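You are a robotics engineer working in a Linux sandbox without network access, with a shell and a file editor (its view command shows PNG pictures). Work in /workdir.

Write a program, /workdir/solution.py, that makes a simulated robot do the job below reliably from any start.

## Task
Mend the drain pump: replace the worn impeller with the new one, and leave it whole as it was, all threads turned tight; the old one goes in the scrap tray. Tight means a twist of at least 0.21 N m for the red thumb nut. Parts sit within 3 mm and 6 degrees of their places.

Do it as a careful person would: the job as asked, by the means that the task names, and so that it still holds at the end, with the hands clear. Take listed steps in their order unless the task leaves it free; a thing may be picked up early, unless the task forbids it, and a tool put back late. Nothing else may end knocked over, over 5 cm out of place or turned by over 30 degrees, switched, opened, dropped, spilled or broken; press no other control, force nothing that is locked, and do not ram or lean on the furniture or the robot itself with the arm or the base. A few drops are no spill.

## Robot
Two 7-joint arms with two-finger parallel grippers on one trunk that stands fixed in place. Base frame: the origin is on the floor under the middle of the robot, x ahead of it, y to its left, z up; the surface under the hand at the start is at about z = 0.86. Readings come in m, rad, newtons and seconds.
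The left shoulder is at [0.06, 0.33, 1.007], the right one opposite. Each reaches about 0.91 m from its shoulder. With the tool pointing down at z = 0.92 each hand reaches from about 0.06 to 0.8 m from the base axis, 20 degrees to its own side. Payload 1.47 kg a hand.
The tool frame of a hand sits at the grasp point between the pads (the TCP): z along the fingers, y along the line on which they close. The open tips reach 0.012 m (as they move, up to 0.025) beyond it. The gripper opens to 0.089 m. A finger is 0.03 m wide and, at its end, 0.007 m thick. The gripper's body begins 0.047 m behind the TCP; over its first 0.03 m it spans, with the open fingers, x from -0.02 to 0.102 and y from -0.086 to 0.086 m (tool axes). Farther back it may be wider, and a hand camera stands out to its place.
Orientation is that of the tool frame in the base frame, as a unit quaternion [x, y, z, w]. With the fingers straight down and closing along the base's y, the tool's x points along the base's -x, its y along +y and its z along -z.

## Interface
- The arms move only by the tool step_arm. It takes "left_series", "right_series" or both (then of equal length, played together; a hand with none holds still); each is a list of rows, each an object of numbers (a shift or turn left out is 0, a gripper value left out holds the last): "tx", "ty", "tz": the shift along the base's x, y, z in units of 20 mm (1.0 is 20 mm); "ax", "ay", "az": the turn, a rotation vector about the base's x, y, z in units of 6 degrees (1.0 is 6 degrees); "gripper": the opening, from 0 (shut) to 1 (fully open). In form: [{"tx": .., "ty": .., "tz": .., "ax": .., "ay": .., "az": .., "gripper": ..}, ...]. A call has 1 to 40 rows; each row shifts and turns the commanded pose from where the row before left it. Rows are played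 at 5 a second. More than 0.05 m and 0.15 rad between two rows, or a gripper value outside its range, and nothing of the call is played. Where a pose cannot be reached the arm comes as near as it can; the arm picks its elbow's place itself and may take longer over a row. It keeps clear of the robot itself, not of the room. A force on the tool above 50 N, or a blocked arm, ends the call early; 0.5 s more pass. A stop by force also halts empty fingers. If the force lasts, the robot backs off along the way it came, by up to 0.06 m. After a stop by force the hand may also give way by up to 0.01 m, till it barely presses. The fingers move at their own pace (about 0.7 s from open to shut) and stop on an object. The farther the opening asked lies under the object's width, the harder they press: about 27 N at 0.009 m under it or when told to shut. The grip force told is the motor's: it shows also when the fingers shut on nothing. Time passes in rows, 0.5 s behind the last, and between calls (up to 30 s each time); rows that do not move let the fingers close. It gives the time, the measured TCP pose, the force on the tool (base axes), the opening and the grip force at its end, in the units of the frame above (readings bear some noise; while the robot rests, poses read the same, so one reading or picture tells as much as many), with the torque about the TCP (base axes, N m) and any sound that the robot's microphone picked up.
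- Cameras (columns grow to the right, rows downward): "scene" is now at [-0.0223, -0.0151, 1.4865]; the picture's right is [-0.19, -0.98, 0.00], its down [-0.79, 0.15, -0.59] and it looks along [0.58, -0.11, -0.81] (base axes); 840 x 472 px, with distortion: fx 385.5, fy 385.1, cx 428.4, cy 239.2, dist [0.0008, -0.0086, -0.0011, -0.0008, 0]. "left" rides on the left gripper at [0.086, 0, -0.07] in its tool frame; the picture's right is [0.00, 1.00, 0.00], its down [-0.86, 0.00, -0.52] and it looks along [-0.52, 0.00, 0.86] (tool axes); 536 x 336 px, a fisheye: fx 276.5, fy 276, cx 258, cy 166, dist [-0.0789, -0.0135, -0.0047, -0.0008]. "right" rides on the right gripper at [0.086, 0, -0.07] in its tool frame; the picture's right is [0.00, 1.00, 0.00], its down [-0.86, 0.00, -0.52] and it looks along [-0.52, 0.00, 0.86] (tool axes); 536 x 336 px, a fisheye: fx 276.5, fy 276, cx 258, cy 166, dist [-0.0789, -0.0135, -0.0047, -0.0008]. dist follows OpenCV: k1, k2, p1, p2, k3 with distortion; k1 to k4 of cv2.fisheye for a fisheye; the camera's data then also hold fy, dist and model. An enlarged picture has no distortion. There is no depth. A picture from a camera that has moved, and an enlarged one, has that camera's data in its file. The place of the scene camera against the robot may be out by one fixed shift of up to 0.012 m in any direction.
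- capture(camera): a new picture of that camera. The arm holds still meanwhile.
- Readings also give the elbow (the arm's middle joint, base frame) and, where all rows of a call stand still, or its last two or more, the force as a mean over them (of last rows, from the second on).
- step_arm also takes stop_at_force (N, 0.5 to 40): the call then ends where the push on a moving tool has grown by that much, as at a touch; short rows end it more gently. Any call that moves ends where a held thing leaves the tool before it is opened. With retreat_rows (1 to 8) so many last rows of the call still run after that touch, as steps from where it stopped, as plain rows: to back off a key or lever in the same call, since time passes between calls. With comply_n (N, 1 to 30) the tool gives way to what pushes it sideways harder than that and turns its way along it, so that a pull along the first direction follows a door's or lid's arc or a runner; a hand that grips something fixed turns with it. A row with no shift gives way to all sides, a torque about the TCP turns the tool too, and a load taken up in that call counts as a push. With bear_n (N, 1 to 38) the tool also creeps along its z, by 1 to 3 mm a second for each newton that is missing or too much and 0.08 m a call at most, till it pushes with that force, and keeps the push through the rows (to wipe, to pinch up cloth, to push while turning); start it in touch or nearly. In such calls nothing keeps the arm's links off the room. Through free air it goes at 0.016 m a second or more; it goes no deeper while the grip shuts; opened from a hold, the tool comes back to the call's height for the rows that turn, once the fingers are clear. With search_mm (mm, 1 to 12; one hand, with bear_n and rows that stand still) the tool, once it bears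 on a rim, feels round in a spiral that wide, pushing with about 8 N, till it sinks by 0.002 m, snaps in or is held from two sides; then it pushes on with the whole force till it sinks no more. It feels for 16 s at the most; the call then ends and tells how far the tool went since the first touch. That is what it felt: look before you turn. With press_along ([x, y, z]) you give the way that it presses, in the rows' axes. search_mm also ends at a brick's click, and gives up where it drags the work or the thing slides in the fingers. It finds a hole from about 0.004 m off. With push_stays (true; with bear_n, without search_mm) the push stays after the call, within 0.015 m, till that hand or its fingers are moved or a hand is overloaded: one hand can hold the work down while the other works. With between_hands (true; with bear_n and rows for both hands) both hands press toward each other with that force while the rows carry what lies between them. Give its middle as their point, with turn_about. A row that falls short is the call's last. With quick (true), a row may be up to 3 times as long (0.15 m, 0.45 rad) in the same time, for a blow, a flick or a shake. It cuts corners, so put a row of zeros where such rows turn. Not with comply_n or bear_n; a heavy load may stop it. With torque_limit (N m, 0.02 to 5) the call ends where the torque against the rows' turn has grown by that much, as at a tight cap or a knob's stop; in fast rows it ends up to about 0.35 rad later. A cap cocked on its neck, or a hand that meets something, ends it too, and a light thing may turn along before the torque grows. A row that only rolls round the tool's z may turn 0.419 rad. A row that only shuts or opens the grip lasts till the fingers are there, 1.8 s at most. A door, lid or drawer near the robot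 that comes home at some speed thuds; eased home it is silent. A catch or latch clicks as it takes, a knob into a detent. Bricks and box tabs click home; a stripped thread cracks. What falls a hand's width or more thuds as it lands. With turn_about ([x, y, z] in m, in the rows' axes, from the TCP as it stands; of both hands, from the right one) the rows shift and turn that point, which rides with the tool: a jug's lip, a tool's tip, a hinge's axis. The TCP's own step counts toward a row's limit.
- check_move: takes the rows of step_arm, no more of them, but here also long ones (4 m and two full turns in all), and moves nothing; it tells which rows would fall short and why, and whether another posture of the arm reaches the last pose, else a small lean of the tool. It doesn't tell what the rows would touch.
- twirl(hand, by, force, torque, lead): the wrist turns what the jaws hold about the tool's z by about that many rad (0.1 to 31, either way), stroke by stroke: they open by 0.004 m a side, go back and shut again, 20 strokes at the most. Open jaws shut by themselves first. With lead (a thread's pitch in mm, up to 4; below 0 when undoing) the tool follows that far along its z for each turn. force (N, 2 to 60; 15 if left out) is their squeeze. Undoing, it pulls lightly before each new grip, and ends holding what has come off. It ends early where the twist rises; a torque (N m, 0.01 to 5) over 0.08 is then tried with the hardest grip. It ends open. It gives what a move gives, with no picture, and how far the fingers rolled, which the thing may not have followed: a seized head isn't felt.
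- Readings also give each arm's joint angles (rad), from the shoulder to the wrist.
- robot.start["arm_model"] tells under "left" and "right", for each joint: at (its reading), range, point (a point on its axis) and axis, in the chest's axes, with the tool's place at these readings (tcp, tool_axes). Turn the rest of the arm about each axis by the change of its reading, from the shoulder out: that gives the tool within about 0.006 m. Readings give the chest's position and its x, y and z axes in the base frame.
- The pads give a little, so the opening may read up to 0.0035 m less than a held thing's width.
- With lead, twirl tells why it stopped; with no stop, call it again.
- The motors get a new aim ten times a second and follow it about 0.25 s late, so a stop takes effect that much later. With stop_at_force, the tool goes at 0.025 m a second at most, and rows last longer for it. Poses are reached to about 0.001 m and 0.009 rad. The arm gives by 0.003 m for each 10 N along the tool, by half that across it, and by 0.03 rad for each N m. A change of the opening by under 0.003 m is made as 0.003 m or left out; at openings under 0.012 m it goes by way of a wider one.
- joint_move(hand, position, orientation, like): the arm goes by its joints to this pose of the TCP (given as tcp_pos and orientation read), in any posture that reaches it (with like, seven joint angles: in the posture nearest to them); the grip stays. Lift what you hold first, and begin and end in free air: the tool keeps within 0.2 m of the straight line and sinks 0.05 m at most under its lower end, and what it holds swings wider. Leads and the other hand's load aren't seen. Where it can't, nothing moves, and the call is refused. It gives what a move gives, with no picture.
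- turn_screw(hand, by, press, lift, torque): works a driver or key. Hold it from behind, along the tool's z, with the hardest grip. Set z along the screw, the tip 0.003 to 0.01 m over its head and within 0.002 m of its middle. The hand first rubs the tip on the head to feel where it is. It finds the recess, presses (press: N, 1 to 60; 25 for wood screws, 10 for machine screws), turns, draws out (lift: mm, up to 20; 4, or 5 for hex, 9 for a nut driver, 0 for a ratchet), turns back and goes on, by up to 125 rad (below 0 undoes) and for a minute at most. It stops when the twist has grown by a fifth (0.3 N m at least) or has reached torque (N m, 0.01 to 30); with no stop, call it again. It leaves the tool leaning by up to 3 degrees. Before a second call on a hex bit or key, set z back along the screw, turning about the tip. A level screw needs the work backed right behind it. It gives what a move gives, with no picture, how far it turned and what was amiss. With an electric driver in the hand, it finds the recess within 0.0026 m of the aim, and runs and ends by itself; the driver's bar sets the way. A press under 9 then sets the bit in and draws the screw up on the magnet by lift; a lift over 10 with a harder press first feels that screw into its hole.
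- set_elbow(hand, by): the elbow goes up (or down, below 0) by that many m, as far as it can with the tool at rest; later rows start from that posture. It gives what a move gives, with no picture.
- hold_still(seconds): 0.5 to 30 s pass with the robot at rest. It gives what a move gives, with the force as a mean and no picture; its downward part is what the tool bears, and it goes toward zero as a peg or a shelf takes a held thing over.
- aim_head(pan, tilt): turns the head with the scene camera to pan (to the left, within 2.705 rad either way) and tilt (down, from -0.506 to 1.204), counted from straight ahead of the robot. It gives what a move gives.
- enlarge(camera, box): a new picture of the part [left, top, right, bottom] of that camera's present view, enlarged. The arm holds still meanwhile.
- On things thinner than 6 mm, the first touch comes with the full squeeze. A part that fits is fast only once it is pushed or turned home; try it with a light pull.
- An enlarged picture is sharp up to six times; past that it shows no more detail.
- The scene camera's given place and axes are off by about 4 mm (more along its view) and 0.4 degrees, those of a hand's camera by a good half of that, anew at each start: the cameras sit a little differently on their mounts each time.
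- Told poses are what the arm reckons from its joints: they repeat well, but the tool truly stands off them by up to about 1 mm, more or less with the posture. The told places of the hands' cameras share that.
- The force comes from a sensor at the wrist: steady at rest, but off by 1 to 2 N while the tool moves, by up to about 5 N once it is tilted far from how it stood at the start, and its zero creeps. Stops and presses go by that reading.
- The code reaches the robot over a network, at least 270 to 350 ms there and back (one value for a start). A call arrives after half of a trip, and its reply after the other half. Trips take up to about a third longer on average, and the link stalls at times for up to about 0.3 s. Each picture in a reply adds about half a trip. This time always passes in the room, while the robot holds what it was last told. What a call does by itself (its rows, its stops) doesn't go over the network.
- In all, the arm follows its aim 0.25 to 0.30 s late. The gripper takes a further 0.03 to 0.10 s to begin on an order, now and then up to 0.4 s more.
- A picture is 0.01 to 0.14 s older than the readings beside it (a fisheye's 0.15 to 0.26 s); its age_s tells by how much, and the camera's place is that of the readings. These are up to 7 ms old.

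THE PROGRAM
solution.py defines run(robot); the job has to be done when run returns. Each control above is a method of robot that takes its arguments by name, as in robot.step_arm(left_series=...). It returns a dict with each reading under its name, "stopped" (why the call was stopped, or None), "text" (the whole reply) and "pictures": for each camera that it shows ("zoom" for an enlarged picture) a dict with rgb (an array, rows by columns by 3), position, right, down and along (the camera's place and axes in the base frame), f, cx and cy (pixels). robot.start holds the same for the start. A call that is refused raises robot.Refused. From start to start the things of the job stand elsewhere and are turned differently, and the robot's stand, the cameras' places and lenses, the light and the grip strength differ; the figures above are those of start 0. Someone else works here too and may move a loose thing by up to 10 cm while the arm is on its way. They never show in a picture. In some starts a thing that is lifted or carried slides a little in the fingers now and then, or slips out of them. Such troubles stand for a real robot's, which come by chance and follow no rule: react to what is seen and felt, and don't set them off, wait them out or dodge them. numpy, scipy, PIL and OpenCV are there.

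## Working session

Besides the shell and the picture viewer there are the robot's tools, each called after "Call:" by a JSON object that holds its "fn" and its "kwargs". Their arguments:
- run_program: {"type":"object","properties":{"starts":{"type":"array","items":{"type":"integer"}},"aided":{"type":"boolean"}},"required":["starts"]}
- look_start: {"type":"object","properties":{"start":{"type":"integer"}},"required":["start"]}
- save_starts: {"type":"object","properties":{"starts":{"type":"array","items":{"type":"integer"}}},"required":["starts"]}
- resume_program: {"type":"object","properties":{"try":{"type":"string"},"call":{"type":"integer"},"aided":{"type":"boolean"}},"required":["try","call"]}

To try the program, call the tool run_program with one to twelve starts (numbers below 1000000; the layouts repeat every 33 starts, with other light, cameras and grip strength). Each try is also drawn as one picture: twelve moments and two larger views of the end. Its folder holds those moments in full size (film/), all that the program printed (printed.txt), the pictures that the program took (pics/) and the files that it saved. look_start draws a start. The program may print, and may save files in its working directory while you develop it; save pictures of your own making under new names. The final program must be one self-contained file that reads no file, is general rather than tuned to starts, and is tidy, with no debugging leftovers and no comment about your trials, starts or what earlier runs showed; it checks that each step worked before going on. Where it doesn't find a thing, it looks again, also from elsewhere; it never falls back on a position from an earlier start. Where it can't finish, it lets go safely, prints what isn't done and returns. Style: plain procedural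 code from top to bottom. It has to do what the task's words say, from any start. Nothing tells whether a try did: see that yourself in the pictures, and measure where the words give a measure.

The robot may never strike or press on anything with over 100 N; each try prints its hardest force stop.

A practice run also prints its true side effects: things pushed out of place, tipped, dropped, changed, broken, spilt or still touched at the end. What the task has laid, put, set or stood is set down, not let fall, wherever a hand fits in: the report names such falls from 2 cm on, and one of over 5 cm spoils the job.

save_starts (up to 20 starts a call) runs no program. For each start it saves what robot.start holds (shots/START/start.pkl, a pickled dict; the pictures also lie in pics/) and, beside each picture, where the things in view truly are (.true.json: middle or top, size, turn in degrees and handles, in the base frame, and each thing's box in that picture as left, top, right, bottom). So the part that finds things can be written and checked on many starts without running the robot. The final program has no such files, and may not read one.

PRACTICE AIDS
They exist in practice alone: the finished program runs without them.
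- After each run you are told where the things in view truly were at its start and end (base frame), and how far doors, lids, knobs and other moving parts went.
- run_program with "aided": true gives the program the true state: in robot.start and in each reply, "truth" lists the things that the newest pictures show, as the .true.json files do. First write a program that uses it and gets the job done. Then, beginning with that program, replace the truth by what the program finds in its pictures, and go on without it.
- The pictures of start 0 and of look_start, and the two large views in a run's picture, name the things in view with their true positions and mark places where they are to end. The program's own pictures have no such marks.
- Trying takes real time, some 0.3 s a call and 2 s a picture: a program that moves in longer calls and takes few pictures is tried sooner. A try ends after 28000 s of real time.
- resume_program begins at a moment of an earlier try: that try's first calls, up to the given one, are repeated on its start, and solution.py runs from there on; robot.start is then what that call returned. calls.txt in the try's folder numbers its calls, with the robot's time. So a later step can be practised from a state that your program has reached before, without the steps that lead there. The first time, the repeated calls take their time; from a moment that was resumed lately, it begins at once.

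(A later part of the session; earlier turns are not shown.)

```bash
cd /workdir; awk '/===== step 2/{f=1} /===== step 3/{f=0} f' runs/046_start303/log.txt | grep "DROP\|TROUBLE\|laid\|option\|fallen\|stopped\|arm room" | awk '{k=$4 $5 $6 $7 $2 $3} k!=p; {p=k}' | cut -c1-170 | head -50
```

```text
DROP[second nut,pump,67]
!!!!! TROUBLE take off the second nut the second nut slipped out of the fingers ['remove:1769', 'unscrew:1684', 'draw_out:1421', 'go:667', 'check_hold:648']
  <23> fallen second nut share=0.94 at=[448.5, -104.2, 1003.0] yaw=-180.0 tilt=179.7 err=[-0.5, -0.2, 0.0] dyaw=-174.0 truetilt=180
DROP fits 0.67 0.94 180
  <26> fallen second nut share=0.96 at=[448.8, -104.1, 1003.5] yaw=180.0 tilt=179.8 err=[-0.2, -0.2, 0.5] dyaw=-174.0 truetilt=180
DROP fits 0.82 0.96 180
arm room second nut 0.354
option 0.0046 [ 0.451 -0.114  1.016] twist 76 slant 52
  [206] t=503 r n=5 p=[451.4, -113.1, 1026.6] yaw=104.8 S=52 e=[0.0, 0.0, 0.0] F=[0.0, 0.2, 0.7] T=[-0.03, 0.0, 0.0] g=39.5 {'stop_at_force': 6} stopped in row 5 (right h
!!!!! TROUBLE take off the second nut the fingers met something on their way down ['recover:1603', 'take_aslant:1552', 'reach_down:1287']
  <29> fallen second nut share=0.95 at=[448.6, -104.0, 1003.3] yaw=180.0 tilt=179.5 err=[-0.5, 0.1, 0.3] dyaw=-174.0 truetilt=180
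DROP fits 0.67 0.95 179
  <32> fallen second nut share=0.94 at=[448.7, -104.1, 1003.3] yaw=180.0 tilt=179.8 err=[-0.3, -0.1, 0.3] dyaw=-174.0 truetilt=180
DROP fits 0.74 0.94 180
arm room second nut 0.354
option 0.0046 [ 0.439 -0.102  1.016] twist -46 slant 52
  [224] t=555 r n=5 p=[440.4, -101.2, 1025.7] yaw=-14.8 S=52 e=[0.0, 0.0, 0.0] F=[0.7, 0.0, -0.3] T=[-0.03, 0.02, -0.02] g=39.5 {'stop_at_force': 6} stopped in row 5 (rig
!!!!! TROUBLE take off the second nut the fingers met something on their way down ['recover:1603', 'take_aslant:1552', 'reach_down:1287']
  <35> fallen second nut share=0.96 at=[448.7, -104.2, 1002.8] yaw=180.0 tilt=179.4 err=[-0.4, -0.1, -0.2] dyaw=-174.0 truetilt=180
DROP fits 0.69 0.96 179
  <38> fallen second nut share=0.99 at=[448.6, -104.1, 1003.5] yaw=180.0 tilt=179.8 err=[-0.5, -0.1, 0.5] dyaw=-174.0 truetilt=180
DROP fits 0.83 0.99 180
arm room second nut 0.354
option 0.0046 [ 0.449 -0.094  1.016] twist -121 slant 52
  [242] t=605 r n=5 p=[449.5, -94.8, 1022.2] yaw=-89.6 S=52 e=[0.0, 0.0, 0.0] F=[0.3, -0.7, 0.4] T=[-0.02, 0.07, -0.03] g=39.5 {'stop_at_force': 6} stopped in row 5 (righ
!!!!! TROUBLE take off the second nut the fingers met something on their way down ['recover:1603', 'take_aslant:1552', 'reach_down:1287']
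  <41> fallen second nut share=0.93 at=[448.3, -104.0, 1002.9] yaw=180.0 tilt=179.4 err=[0.4, -0.9, -0.1] dyaw=-174.0 truetilt=180
DROP fits 0.67 0.93 179
  <44> fallen second nut share=0.97 at=[448.4, -103.6, 1003.4] yaw=-180.0 tilt=179.9 err=[0.4, -0.6, 0.4] dyaw=-174.0 truetilt=180
DROP fits 0.82 0.97 180
arm room second nut 0.354
option 0.0045 [ 0.439 -0.106  1.016] twist -16 slant 52
  [260] t=655 r n=5 p=[439.4, -105.9, 1027.1] yaw=14.9 S=52 e=[0.0, 0.0, 0.0] F=[0.0, 1.0, 0.1] T=[0.0, -0.1, -0.06] g=40.0 {'stop_at_force': 6} stopped in row 5 (right h
!!!!! TROUBLE take off the second nut the fingers met something on their way down ['recover:1603', 'take_aslant:1552', 'reach_down:1287']
  <47> fallen second nut share=0.95 at=[447.8, -102.5, 1003.2] yaw=180.0 tilt=179.6 err=[-0.2, -0.5, 0.2] dyaw=-174.0 truetilt=180
DROP fits 0.67 0.95 180
  <50> fallen second nut share=0.93 at=[447.7, -102.7, 1003.1] yaw=-180.0 tilt=179.7 err=[-0.3, -0.6, 0.1] dyaw=-174.0 truetilt=180
DROP fits 0.76 0.93 180
arm room second nut 0.353
option 0.0042 [ 0.456 -0.108  1.016] twist 121 slant 52
  [278] t=708 r n=5 p=[457.6, -107.9, 1029.0] yaw=150.1 S=52 e=[0.0, 0.0, 0.0] F=[1.9, -1.4, 0.9] T=[-0.03, -0.02, 0.02] g=40.0 {'stop_at_force': 6} stopped in row 5 (rig
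!!!!! TROUBLE take off the second nut the fingers met something on their way down ['recover:1603', 'take_aslant:1552', 'reach_down:1287']
  <53> fallen second nut share=0.95 at=[447.8, -102.5, 1003.1] yaw=180.0 tilt=179.7 err=[-0.1, -0.4, 0.1] dyaw=-174.0 truetilt=180
DROP fits 0.67 0.95 180
  <56> fallen second nut share=0.98 at=[447.9, -102.4, 1003.3] yaw=180.0 tilt=179.8 err=[-0.2, -0.4, 0.3] dyaw=-174.0 truetilt=180
DROP fits 0.81 0.98 180
arm room second nut 0.354
option 0.0041 [ 0.448 -0.1    1.018] twist 59 slant -30
option 0.0252 [ 0.318 -0.19   0.888] twist 106 slant 52
  [306] t=789 r n=15 p=[318.1, -189.8, 887.1] yaw=135.2 S=52 e=[0.0, 0.0, 0.0] F=[0.2, -0.4, 1.0] T=[-0.05, -0.05, 0.0] g=27.6 {'stop_at_force': 3} stopped in row 11 (rig
```

```bash
cd /workdir; wc -l dev/p*.py; cat dev/build.py; cat dev/ed.py
```

```text
  114 dev/p1_geo.py
  119 dev/p2_models.py
  151 dev/p3_fit.py
  124 dev/p4_search.py
  215 dev/p5_motion.py
  203 dev/p6_space.py
  333 dev/p7_look.py
  605 dev/p8_job.py
   16 dev/plan.py
 1880 total
"""build.py [final] [stop=N] [state=path]"""
import sys, re, glob, pickle, zlib, base64
args = dict(a.split('=') if '=' in a else (a, 1) for a in sys.argv[1:])
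src = ''.join(open(f).read() for f in sorted(glob.glob('/workdir/dev/p[0-9]_*.py')))
lines = src.split('\n')
if 'final' in args:
    lines = [l.replace('#F ', '') for l in lines if not l.endswith('#D')]
    out = '\n'.join(lines)
else:
    out = '\n'.join(l for l in lines if not l.strip().startswith('#F ')) + open('/workdir/dev/debug.py').read()
    out += f"\nSTOP_AFTER = {args.get('stop', 99)}\nSTATE = None\n"
    if 'state' in args:
        raw = open(args['state'], 'rb').read()
        print('resume at call', pickle.loads(raw)['calls'])
        out += f"import zlib, base64\nSTATE = zlib.decompress(base64.b64decode({base64.b64encode(zlib.compress(raw))!r}))\n"
    if 'extra' in args:
        out += open(args['extra']).read()
open('/workdir/solution.py', 'w').write(out)
compile(out, 'solution.py', 'exec'); print(len(out.split('\n')), 'lines')
def sub(f, a, b, n=1):
    f = '/workdir/dev/' + f
    s = open(f).read(); assert s.count(a) >= 1, (f, a)
    if n == 1: assert s.count(a) == 1, (f, a, s.count(a))
    open(f, 'w').write(s.replace(a, b))
def between(f, a, b, new):
    f = '/workdir/dev/' + f
    s = open(f).read(); i = s.index(a); j = s.index(b, i + 1) if b else len(s)
    open(f, 'w').write(s[:i] + new + s[j:])
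```

```bash
cd /workdir; cat dev/p8*.py
```

```text
# ---------------------------------------------------------------- taking and placing

def grasp_pose(job, hand, name):
    """Where the tool takes hold of a part, in the pump or outside it."""
    part = PARTS[name]
    at = seat_of(job, name, job['fitted'][name]) if name in job['fitted'] else job['at'][name]
    pads = apply(at, [0, 0, part['hold'] - 0.018])
    xy, z = pads[:2], pads[2] + 0.018 + 0.02 * max(0.0, tilt_of(at) - 0.03)
    if not reaches(hand, xy, z + 0.03):
        raise RuntimeError(f'the {name} is out of reach')
    if tilt_of(at) > 0.1:
        prefer = bearing(hand, xy) + wrap(math.atan2(at[1, 2], at[0, 2]) - bearing(hand, xy), math.pi)
    elif name in job['fitted'] or name == 'cover':
        prefer = yaw_of(at) + part['side']
    else:
        prefer = yaw_of(at) + job['sides'].get(name, bearing(hand, xy) - yaw_of(at))
    return pointing_down(xy, z, choose_yaw(job, hand, xy, z, part['opening'], prefer))


def reach_down(job, hand, pose, opening):
    """Lowers open fingers round a part, feeling the last of the way. The pose counts as blocked until they are there."""
    job['blocked'].append(pose)
    travel(job, hand, lifted(pose, 0.024), opening=opening)
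    if move(job, hand, pose, stride=0.005, stop_at_force=6):
        if tool_pose(job, hand)[2, 3] > pose[2, 3] + 0.0025:
            raise RuntimeError('the fingers met something on their way down')
        pose = lifted(pose, 0.002)
    job['blocked'].clear()
    settle(job, hand, pose)


def close_on(job, hand, name, at, part=None):
    part = part or PARTS[name]
    play(job, hand, [fingers_to(part['width'] - 0.011), row()])
    if not holds(job, hand, part):
        raise RuntimeError(f'the fingers missed the {name}')
    job['held'] = dict(hand=hand, name=name, part=part, grip=np.linalg.inv(tool_pose(job, hand)) @ at)
    job['at'][name] = at
    job['sides'][name] = yaw_of(tool_pose(job, hand)) - yaw_of(at)


def release(job, hand, name):
    part = job['held']['part'] if job['held'] else PARTS[name]
    play(job, hand, [fingers_to(part['opening']), row()])
    job['held'] = None
    go(job, hand, lifted(job['aim'][hand], 0.03), stride=0.015)


def is_awkward(job, hand, name):
    """Whether a part has fallen over, or stands where the hand cannot come straight down on it."""
    at = job['at'][name]
    hemmed_in = arm_room(job, hand, at[:2, 3], at[2, 3] + PARTS[name]['hold']) < -0.015
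    log('arm room', name, round(float(arm_room(job, hand, at[:2, 3], at[2, 3] + PARTS[name]['hold'])), 3))  #D
    return tumble_of(at) > TUMBLED or hemmed_in or len(blocked_near(job, at)) > 1


def blocked_near(job, at):
    return [pose for pose in job['blocked'] if np.linalg.norm((pose - at)[:2, 3]) < 0.04]


def pick_up(job, hand, name):
    """Takes a part from the worktop, the dish or the tray."""
    opening = PARTS[name]['opening']
    find(job, hand, name, lambda: over(grasp_pose(job, hand, name), TRAVEL), opening)
    if is_awkward(job, hand, name):
        lose(job, name, job['at'][name])
        return recover(job, name)
    travel(job, hand, lifted(grasp_pose(job, hand, name), 0.045))
    if not glance(job, hand, name):
        raise RuntimeError(f'the {name} is no longer there')
    reach_down(job, hand, grasp_pose(job, hand, name), opening)
    close_on(job, hand, name, job['at'][name])
    go(job, hand, lifted(job['aim'][hand], 0.02), stride=0.01)


def placing_pose(job, foot, yaw):
    """The tool's pose, at about this yaw, that stands the held part on the frame foot as upright as it can."""
    grip = job['held']['grip']
    pose = turned_to(foot, yaw_of(pointing_down([0, 0], 0, yaw) @ grip)) @ np.linalg.inv(grip)
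    excess = np.cross(pose[:3, 2], [0, 0, -1]) * (1 - LEAN / max(tilt_of(pose), LEAN))
    return frame(foot[:3, 3], excess) @ frame(-foot[:3, 3]) @ pose


def setting_pose(job, xy, floor):
    """A pose of the tool with room for standing the held part at xy."""
    hand, part = job['held']['hand'], PARTS[job['held']['name']]
    return pointing_down(xy, floor + part['hold'], choose_yaw(job, hand, xy, floor + part['hold'], part['opening'], bearing(hand, xy)))


def touch_down(job, pose):
    """Lowers the held part to a pose of the tool and a little beyond. Returns whether it touched."""
    hand = job['held']['hand']
    touched = (move(job, hand, lifted(pose, 0.006), stride=0.005, stop_at_force=4)
               or move(job, hand, lifted(pose, -0.008), stride=0.001, stop_at_force=3))
    check_hold(job)
    return touched


def set_down(job, xy, floor):
    """Stands the held part on the worktop or in the tray."""
    hand, name = job['held']['hand'], job['held']['name']
    pose = setting_pose(job, xy, floor)
    travel(job, hand, lifted(pose, 0.04))
    measure_hold(job)
    pose = placing_pose(job, upright(xy, floor), yaw_of(pose))
    touched = touch_down(job, pose)
    at = held_at(job)
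    log('set down', name, np.round(at[:3, 3], 4))  #D
    if not touched or at[2, 3] > floor + 0.008 + PARTS[name]['radius'] * tilt_of(at):
        rule_out(job, xy)
        raise RuntimeError(f'the {name} does not come to stand there')
    job['at'][name] = upright(at[:2, 3], floor, yaw_of(at))
    release(job, hand, name)


def put_aside(job):
    """Stands the held part on a bare spot of the worktop."""
    hand, name = job['held']['hand'], job['held']['name']
    for _ in range(3):
        xy = choose_spot(job, name)
        travel(job, hand, over(setting_pose(job, xy, TABLE), carry_height(name)))
        if is_bare(job, hand, xy, footprint(name)):
            return set_down(job, xy, TABLE)
    raise RuntimeError(f'there is no bare place for the {name}')


def fetch(job, hand, name):
    """Gets a part into this hand: by way of the worktop, if only the other one has it or reaches it."""
    if not job['held']:
        pick_up(job, hand_for(job, name, hand), name)
    if job['held']['hand'] != hand:
        put_aside(job)
        pick_up(job, hand, name)


def take_out(job, name):
    """Lifts the cover, the strainer or an impeller out of the pump."""
    if inspect(job, name) is None:
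        lose(job, name, seat_of(job, name))
        return recover(job, name)
    pose = grasp_pose(job, 'right', name)
    go(job, 'right', over(pose, TRAVEL - 0.015))
    reach_down(job, 'right', pose, PARTS[name]['opening'])
    close_on(job, 'right', name, seat_of(job, name, job['fitted'][name]))
    draw_out(job, 'right', name)


def draw_out(job, hand, name):
    """Lifts the held part clear of the pump, unless the pump comes along with it."""
    pose = job['aim'][hand]
    stopped = move(job, hand, lifted(pose, PARTS[name]['entry'] + 0.004), stride=0.003, stop_at_force=7)
    check_hold(job)
    if stopped:
        move(job, hand, pose, stride=0.002, stop_at_force=5)
        release(job, hand, name)
        if name not in job['fitted']:
            lose(job, name, job['at'][name])
        raise RuntimeError(f'the {name} does not come out')
    job['fitted'].pop(name, None)
    go(job, hand, *way_up(job['aim'][hand], carry_height(name)), stride=0.015)


def seating_pose(job, name):
    """The tool's pose that puts the held part on its seat."""
    part, seat = PARTS[name], seat_of(job, name)
    xy, z = seat[:2, 3], seat[2, 3] + part['hold']
    side = yaw_of(pointing_down(xy, z, 0) @ job['held']['grip'])
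    if name in NUTS:
        yaw = np.mean(free_arc(job, name))
    elif name == 'cover':
        yaw = yaw_of(seat) - side
    else:
        yaws = yaw_of(seat) - side + np.arange(0, 2 * math.pi, part['period'] or 2 * math.pi)
        prefer = min(yaws, key=lambda option: abs(wrap(option - yaw_of(seat) - part['side'])))
        yaw = choose_yaw(job, 'right', xy, z, part['opening'], prefer, part['period'])
    return placing_pose(job, seat, yaw)


def rub_in(job, push):
    """Circles the held part under a push, so that a lip that has caught drops in."""
    path = [min(0.0016, 0.0003 * k) * heading(k * math.pi / 4) for k in range(19)] + [np.zeros(2)]
    play(job, 'right', [row([*(b - a), 0]) for a, b in zip(path, path[1:])], bear_n=push)


def lower_into_pump(job, name, rest):
    """Lowers the held part until it rests at that height over its seat; if it catches, it feels its way or is aimed anew."""
    hand, part = 'right', PARTS[name]
    for attempt in range(5):
        find(job, hand, 'pump', lambda: over(seating_pose(job, name), carry_height(name), back=0.03))
        measure_hold(job)
        if tilt_of(job['held']['grip']) > LEAN:
            put_aside(job)
            raise RuntimeError(f'the {name} has turned in the fingers')
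        pose = seating_pose(job, name)
        above, goal = lifted(pose, part['entry'] + 0.003), pose[2, 3] + rest + SEATED + 0.0004 * attempt
        touched = move(job, hand, lifted(pose, carry_height(name) - pose[2, 3]), above, stride=0.005, stop_at_force=5)
        check_hold(job)
        if not touched:
            settle(job, hand, above, 0.0004)
            touched = move(job, hand, lifted(job['aim'][hand], rest - part['entry'] - 0.009), stride=0.002, stop_at_force=4)
            check_hold(job)
        log('lowered', name, attempt, round((tool_pose(job, hand)[2, 3] - pose[2, 3]) * 1000, 1))  #D
        if touched and goal < tool_pose(job, hand)[2, 3] < above[2, 3]:
            play(job, hand, [row()] * 3, bear_n=8 if name in NUTS else 11, search_mm=4)
            check_hold(job)
            log('searched', name, attempt, round((tool_pose(job, hand)[2, 3] - pose[2, 3]) * 1000, 1))  #D
        if touched and name not in NUTS and tool_pose(job, hand)[2, 3] < pose[2, 3] + 0.012:
            rub_in(job, 8 + 2 * attempt)
            check_hold(job)
            log('rubbed', name, attempt, round((tool_pose(job, hand)[2, 3] - pose[2, 3]) * 1000, 1))  #D
        if touched and tool_pose(job, hand)[2, 3] < goal:
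            return
        go(job, hand, lifted(job['aim'][hand], max(0.005, above[2, 3] - job['aim'][hand][2, 3])), stride=0.005)
    raise RuntimeError(f'the {name} does not go into its place')


def put_in(job, name):
    """Seats the new impeller, the strainer or the cover in the pump."""
    if job['fitted'].get(name, 0) > SEATED:
        take_out(job, name)
    if name not in job['fitted']:
        fetch(job, 'right', name)
        lower_into_pump(job, name, 0.0)
        job['fitted'][name] = 0.0
        release(job, 'right', name)
    height = inspect(job, name)
    if height is None or height > SEATED:
        job['fitted'][name] = height or 2 * SEATED
        raise RuntimeError(f'the {name} does not sit in its place')


# ---------------------------------------------------------------- lost and awkward parts

def slant_grasp(part, at, yaw, slant):
    """The tool's pose that takes a part with the lower corners of its pads."""
    if 'waist' in part:
        point = apply(at, [0, 0, part['waist']])
        free = point[2] - lowest(part['shape'], at) - part.get('skirt', 0.002)
    else:
        point, free = apply(at, [0, 0, part['hold'] - 0.018]), 0.007
    tips, depth = 0.025 - 0.013 * (part['width'] / 0.089) ** 3, max(0.005, part['width'] / 6)
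    excess = 0.015 * abs(math.sin(slant)) + depth * math.cos(slant) - free
    aside = np.clip(excess / math.sin(slant), -0.009, 0.009) if slant and excess > 0 else 0.0
    point[2] += max(0.0, excess - aside * math.sin(slant))
    return frame(point) @ slanted(yaw, slant) @ frame([aside, 0, depth - tips])


def righting_pose(part, grip):
    """The tool's pose that lays a held part on the worktop at the origin, as nearly upright as its slant allows."""
    pose = slanted(0, min(SLANTS, key=lambda slant: tumble_of(slanted(0, slant) @ grip) + 0.1 * abs(slant)))
    low = min(lowest(part['shape'], pose @ grip), apply(pose, gripper_points(0))[:, 2].min())
    return upright(-apply(pose @ grip, [0, 0, part['height'] / 2]), TABLE - low) @ pose


def ways_to_take(name, at):
    """The yaws at which the fingers hold a part as it lies, each with the part's facts for that grip."""
    part, top = as_it_lies(PARTS[name], at), math.atan2(at[1, 2], at[0, 2])
    if tilt_of(at) < 0.1:
        return [(yaw, part) for yaw in np.radians(np.arange(0, 360, 15))]
    ways = [(top, part), (top + math.pi, part)]
    if name in NUTS and tilt_of(at) > 1.4:  # by its faces, and high enough to clear a rim that it has rolled against
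        ways += [(top + turn, dict(part, width=0.016, opening=0.03, waist=0.008, skirt=0.0135)) for turn in (-math.pi / 2, math.pi / 2)]
    return ways


def first_in_reach(job, hand, options):
    """Of some options, each a merit, a pose of the tool and anything else, the best that the arm can get to."""
    for merit, pose, rest in sorted(options, key=lambda option: -option[0])[:12]:
        log('option', round(merit, 4), np.round(pose[:3, 3], 3), 'twist', round(math.degrees(twist(hand, pose))), 'slant', round(math.degrees(math.asin(pose[2, 0]))))  #D
        if merit > -0.06 and can_get_to(job, hand, pose):
            return pose, rest
    raise RuntimeError(f'there is no room for the {hand} hand')


def take_aslant(job, hand, name):
    """Takes an awkward part from a side that has room, if it can in such a way that it may be laid down more upright."""
    at, options = job['at'][name], []
    for yaw, part in ways_to_take(name, at):
        for slant in SLANTS:
            pose = slant_grasp(part, at, yaw, slant)
            grip, points = np.linalg.inv(pose) @ at, apply(pose, gripper_points(part['opening']))
            room = slant_room(job, hand, at[:2, 3], upright(-at[:2, 3], 0) @ pose, part['opening'])
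            rims = on_map(job['bare'], points[points[:, 2] < TABLE + 0.012, :2]).min(initial=0.006)
            laid = righting_pose(part, grip) @ grip
            flaws = 0.003 * max(0.15, tumble_of(laid)) + 0.1 * (lowest(part['shape'], laid) - TABLE) + 0.0002 * slant ** 2
            blocked = sum(np.linalg.norm((pose - other)[:3, :3]) < 0.6 for other in blocked_near(job, at))
            options.append((min(room, 0.004) + 0.01 * min(room, 0.03) + rims - flaws - 0.02 * blocked, pose, part))
    use(job, hand, at[:2, 3])
    pose, part = first_in_reach(job, hand, options)
    travel(job, hand, over(pose, max(TRAVEL, pose[2, 3] + 0.04)))
    reach_down(job, hand, pose, part['opening'])
    close_on(job, hand, name, at, part)
    draw_out(job, hand, name)


def laying_pose(job):
    """The tool's pose that lays the held part down as upright as it can, with room to take it again, and the place."""
    hand, name, part, grip = (job['held'][key] for key in ('hand', 'name', 'part', 'grip'))
    places = GRID[::3, ::3, :2].reshape(-1, 2)
    places = places[on_map(job['bare'], places) > 0.02]
    room, options = room_for(job, name, places), []
    for yaw in np.radians(np.arange(0, 360, 15)):
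        pose = upright([0, 0], 0, yaw) @ righting_pose(part, grip)
        at = pose @ grip
        merit = np.minimum(room, slant_room(job, hand, places, pose, part['opening']))
        if tumble_of(at) > TUMBLED:
            again = slant_grasp(as_it_lies(PARTS[name], at), at, math.atan2(-at[1, 2], -at[0, 2]), SLANTS[-1])
            merit = np.minimum(merit, slant_room(job, 'right', places, again, part['opening']))
        merit = np.minimum(merit, 0.03) - 0.03 * remoteness(job, places)
        options.append((merit.max(), upright(places[merit.argmax()], 0) @ pose, places[merit.argmax()]))
    return first_in_reach(job, hand, options)


def lay_down(job):
    """Lays an awkward part on a roomy spot of the worktop, where it has to be looked at anew."""
    hand, name = job['held']['hand'], job['held']['name']
    pose, xy = laying_pose(job)
    travel(job, hand, over(pose, carry_height(name)))
    if not is_bare(job, hand, xy, footprint(name)):
        raise RuntimeError(f'the place for the {name} is not bare')
    travel(job, hand, lifted(pose, 0.025))
    touched = touch_down(job, pose)
    if not touched or tool_pose(job, hand)[2, 3] > pose[2, 3] + 0.012:
        rule_out(job, xy)
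        raise RuntimeError(f'the {name} does not come to lie there')
    log('laid', name, np.round(held_at(job)[:3, 3], 4), round(math.degrees(tumble_of(held_at(job)))), round((tool_pose(job, hand)[2, 3] - pose[2, 3]) * 1000, 1))  #D
    job['at'][name] = upright(xy, TABLE, yaw_of(held_at(job)))
    release(job, hand, name)
    go(job, hand, *way_up(job['aim'][hand], TRAVEL))


def recover(job, name):
    """Finds a lost part and takes it again. If it is awkward, it is laid down anew till it no longer is."""
    for _ in range(6):
        if job['held']:
            lay_down(job)
        lose(job, name, job['at'][name])
        track_down(job, name)
        hand = hand_for(job, name)
        if not is_awkward(job, hand, name):
            break
        take_aslant(job, hand, name)
    else:
        raise RuntimeError(f'the {name} does not come to stand upright')
    offset = (np.linalg.inv(seat_of(job, name)) @ job['at'][name])[:3, 3]
    if name in NUTS and np.linalg.norm(offset[:2]) < 0.004 and abs(offset[2]) < THREAD + 0.004:  # it has dropped onto its thread
        job['fitted'][name] = THREAD
        return job['lost'].discard(name)
    pose = grasp_pose(job, hand, name)
    use(job, hand, pose[:2, 3])
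    go(job, hand, over(pose, max(TRAVEL, pose[2, 3] + 0.04)))
    reach_down(job, hand, pose, PARTS[name]['opening'])
    close_on(job, hand, name, job['at'][name])
    job['lost'].discard(name)
    draw_out(job, hand, name)


# ---------------------------------------------------------------- the thumb nuts

def roll_rows(angle, pace, lead=0.0):
    """Rows that roll a hand about the vertical and rise by a lead for each turn."""
    count = max(1, math.ceil(abs(angle) / pace))
    return [row([0, 0, lead * angle / count / (2 * math.pi)], [0, 0, angle / count])] * count


def nut_pose(job, name, yaw):
    """The tool round a nut on its stud, with the fingertips clear of the cover."""
    seat = seat_of(job, name, max(job['fitted'][name], 0.0015))
    return pointing_down(seat[:2, 3], seat[2, 3] + PARTS[name]['hold'], yaw)


def reach_nut(job, name, end):
    """Brings the open fingers round a nut at one end of their free arc, and returns that arc."""
    inspect(job, name)
    arc = free_arc(job, name)
    go(job, 'right', over(nut_pose(job, name, arc[end]), TRAVEL - 0.015))
    reach_down(job, 'right', nut_pose(job, name, arc[end]), PARTS[name]['opening'])
    return arc


def take_new_hold(job, name, arc, end):
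    """Opens the fingers round a nut and rolls them to one end of the arc; if they were off its axis, after a new look."""
    if np.linalg.norm(force(job, 'right')[:2]) > 5.5:
        release(job, 'right', name)
        return reach_nut(job, name, end)
    aim, pose = job['aim']['right'], nut_pose(job, name, arc[end])
    straight = nut_pose(job, name, yaw_of(aim))
    play(job, 'right', [fingers_to(PARTS[name]['opening'])] + rows_between('right', aim, straight, 0.01)
         + roll_rows(twist('right', pose) - twist('right', straight), 0.41))
    allow_for_sag(job, 'right')
    settle(job, 'right', pose, 0.0008)
    return arc


def stroke(job, name, rows):
    """Grips a nut as hard as the fingers can, plays the rows and counts the turn."""
    start = twist('right', tool_pose(job, 'right'))
    play(job, 'right', [fingers_to(PARTS[name]['width'] - 0.016), row()] + rows)
    if not holds(job, 'right', PARTS[name]):
        raise RuntimeError(f'the fingers missed the {name}')
    turns = (twist('right', tool_pose(job, 'right')) - start) / (2 * math.pi)
    job['fitted'][name] = min(max(job['fitted'][name] + PITCH * turns, 0.0), THREAD)


def comes_free(job):
    """Whether the gripped nut follows two light pulls."""
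    start = tool_pose(job, 'right')[2, 3]
    for _ in range(2):
        if force(job, 'right')[2] < -2.2:
            return False
        play(job, 'right', [row([0, 0, 0.0012]), row()])
    return force(job, 'right')[2] > -2.2 and tool_pose(job, 'right')[2, 3] > start + 0.001


def unscrew(job, name):
    """Turns a nut off its stud and lifts it away."""
    arc = reach_nut(job, name, 0)
    for _ in range(math.ceil(11 * 2 * math.pi / (arc[1] - arc[0]))):
        stroke(job, name, roll_rows(arc[1] - arc[0], 0.41, PITCH))
        if job['fitted'][name] > THREAD - 0.1 * PITCH and comes_free(job):
            pose = tool_pose(job, 'right')
            close_on(job, 'right', name, upright(pose[:2, 3], pose[2, 3] - PARTS[name]['hold']))
            return draw_out(job, 'right', name)
        arc = take_new_hold(job, name, arc, 0)
    raise RuntimeError(f'the {name} does not come off')


def screw_on(job, name):
    """Puts a nut on its stud and turns it nearly home: were it to bear on its own, it would tip the cover."""
    if name in job['fitted']:
        arc = reach_nut(job, name, 1)
    else:
        fetch(job, 'right', name)
        lower_into_pump(job, name, THREAD)
        job['fitted'][name], job['held'] = THREAD, None
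        arc = take_new_hold(job, name, free_arc(job, name), 1)
    for _ in range(math.ceil(9 * 2 * math.pi / (arc[1] - arc[0]))):
        to_go = 2 * math.pi * max(0.0, job['fitted'][name] - SLACK) / PITCH
        stroke(job, name, roll_rows(-min(to_go, arc[1] - arc[0]), 0.41, PITCH))
        if to_go < arc[1] - arc[0] + 0.2:
            break
        arc = take_new_hold(job, name, arc, 1)
    release(job, 'right', name)
    height = inspect(job, name)
    if height is None or height > SEATED:
        raise RuntimeError(f'the {name} has not gone down its stud')


def wring(job, name):
    """Turns a nut in short steps till it bears well over the twist asked. Returns the most that it bore."""
    arc, borne = reach_nut(job, name, 1), 0.0
    for _ in range(8):
        zero = job['now']['right_ft_torque'][2]
        stroke(job, name, [])
        for _ in range(round(min(1.6, arc[1] - arc[0]) / 0.11)):
            play(job, 'right', roll_rows(-0.11, 0.04))
            borne = max(borne, job['now']['right_ft_torque'][2] - zero)
            if borne > 1.6 * TIGHT:
                break
        log('wring', name, round(borne, 2))  #D
        if borne > 1.25 * TIGHT:
            break
        arc = take_new_hold(job, name, arc, 1)
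    release(job, 'right', name)
    return borne


def tighten(job):
    """Tightens the nuts in turn, twice over, as each changes the load on the other."""
    for _ in range(2):
        twists = {name: wring(job, name) for name in reversed(NUTS)}
    for name in NUTS:
        height = inspect(job, name)
        if twists[name] < TIGHT or height is None or height > SEATED:
            raise RuntimeError(f'the {name} is not tight on the cover')
        if height < -SEATED:
            print(f'Not done: the {name} is tight, but upside down.')
    print('The nuts bear', ' and '.join(f'{twists[name]:.2f}' for name in NUTS), 'N m.')


# ---------------------------------------------------------------- the job

def prepare(job):
    """Clears the head's view, finds the things and measures the right hand's camera."""
    for hand, sense in (('left', -1), ('right', 1)):
        rise = max(0.0, HIGH + 0.02 - job['aim'][hand][2, 3])
        inward = sense * math.copysign(0.14, job['now'][hand + '_joint angles'][6])
        play(job, hand, [row([0, 0, rise / 3], [0, 0, inward])] * 3)
        stand_aside(job, hand)
    view = survey(job)
    seen_at = job['at']['pump']
    calibrate(job)
    shift = (job['at']['pump'] - seen_at)[:3, 3] * [1, 1, 0]
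    if np.linalg.norm(shift) > 0.04:
        raise RuntimeError('the pump has been moved')
    job['scene shift'] = job['scene shift'] + shift
    for name in ('tray', 'new impeller'):
        job['at'][name] = frame(shift) @ job['at'][name]
    map_worktop(job, dict(view, pose=frame(shift) @ view['pose']))
    look_behind_pump(job)


def remove(job, name):
    """Takes a part out of the pump and stands it on the worktop."""
    if name not in job['fitted']:
        fetch(job, 'right', name)
    elif name in NUTS:
        unscrew(job, name)
    else:
        take_out(job, name)
    put_aside(job)


def scrap_worn(job):
    """Takes the worn impeller out and stands it in the tray."""
    name, hand = 'worn impeller', hand_for(job, 'tray')

    def viewpoint():
        return over(job['at']['tray'], TRAVEL, bearing(hand, job['at']['tray'][:2, 3]), 0.03)

    if name in job['fitted']:
        take_out(job, name)
    fetch(job, hand, name)
    find(job, hand, 'tray', viewpoint)
    set_down(job, job['at']['tray'][:2, 3], TABLE + 0.004)
    find(job, hand, 'tray', viewpoint)
    find(job, hand, name, viewpoint)
    if np.linalg.norm((job['at'][name] - job['at']['tray'])[:2, 3]) > 0.02:
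        raise RuntimeError(f'the {name} is not in the tray')


def back_off(job):
    """After a hitch: lifts the working hand straight up, opened unless it carries a part."""
    hand = job['working']
    if hand:
        job['aim'][hand] = tool_pose(job, hand)
        if not job['held']:
            play(job, hand, [fingers_to(np.clip(gap(job, hand) + 0.006, 0.04, 0.089)), row()])
        move(job, hand, *[drawn_in(hand, pose) for pose in way_up(job['aim'][hand], TRAVEL)], stride=0.015, stop_at_force=12)


def attempt(job, title, step, *arguments):
    """Runs a step, and after a hitch runs it again from the state that it left. Returns whether it got done."""
    for _ in range(8):
        try:
            for name in list(job['lost']):
                recover(job, name)
            step(job, *arguments)
            return True
        except (RuntimeError, job['robot'].Refused) as trouble:
            print(f'{title}: {trouble}')
            debug_trouble(job, title, trouble)  #D
            back_off(job)
    return False


def withdraw(job):
    """Leaves the hands empty and clear of the work."""
    if job['held']:
        put_aside(job)
    if job['working']:
        stand_aside(job, job['working'])


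def let_go(job):
    """Lowers what a hand still holds, lets it go if it comes to stand on something, and withdraws."""
    if job['held']:
        hand, name = job['held']['hand'], job['held']['name']
        if move(job, hand, over(job['aim'][hand], TABLE + PARTS[name]['hold'] - 0.01), stride=0.005, stop_at_force=3):
            release(job, hand, name)
    withdraw(job)


def new_job(robot):
    job = dict(robot=robot, now=robot.start, head=robot.start['head pan, tilt'], aim={}, camera={}, at={}, sides={}, lost=set(),
               blocked=[], mistaken=[], held=None, working=None, fitted=dict.fromkeys(('worn impeller', 'strainer', 'cover') + NUTS, 0.0))
    job['scene shift'] = np.zeros(3)
    for hand in SHOULDER:
        job['aim'][hand] = tool_pose(job, hand)
        lens = make_view(robot.start['pictures'][hand])
        job['camera'][hand] = dict(lens=lens, mount=np.linalg.inv(job['aim'][hand]) @ lens['told'], error=np.zeros(6))
    return job


def run(robot):
    steps = [('find the things', prepare)]
    steps += [(f'take off the {name}', remove, name) for name in NUTS + ('cover', 'strainer')]
    steps += [('put the worn impeller in the tray', scrap_worn), ('fit the new impeller', put_in, 'new impeller')]
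    steps += [(f'put back the {name}', put_in, name) for name in ('strainer', 'cover')]
    steps += [(f'screw on the {name}', screw_on, name) for name in NUTS] + [('tighten the nuts', tighten)]
    robot, job = debug_begin(robot)  #D
    if job is None:  #D
        job = new_job(robot)  #D
    #F job = new_job(robot)
    for number, step in enumerate(steps):
        if debug_step(job, number, step[0]): continue  #D
        if not attempt(job, *step):
            print('Not done:', '; '.join(title for title, *_ in steps[number:]))
            break
    job['lost'].clear()
    if not attempt(job, 'clear the hands', withdraw):
        attempt(job, 'let go', let_go)
    debug_end(job)  #D
```

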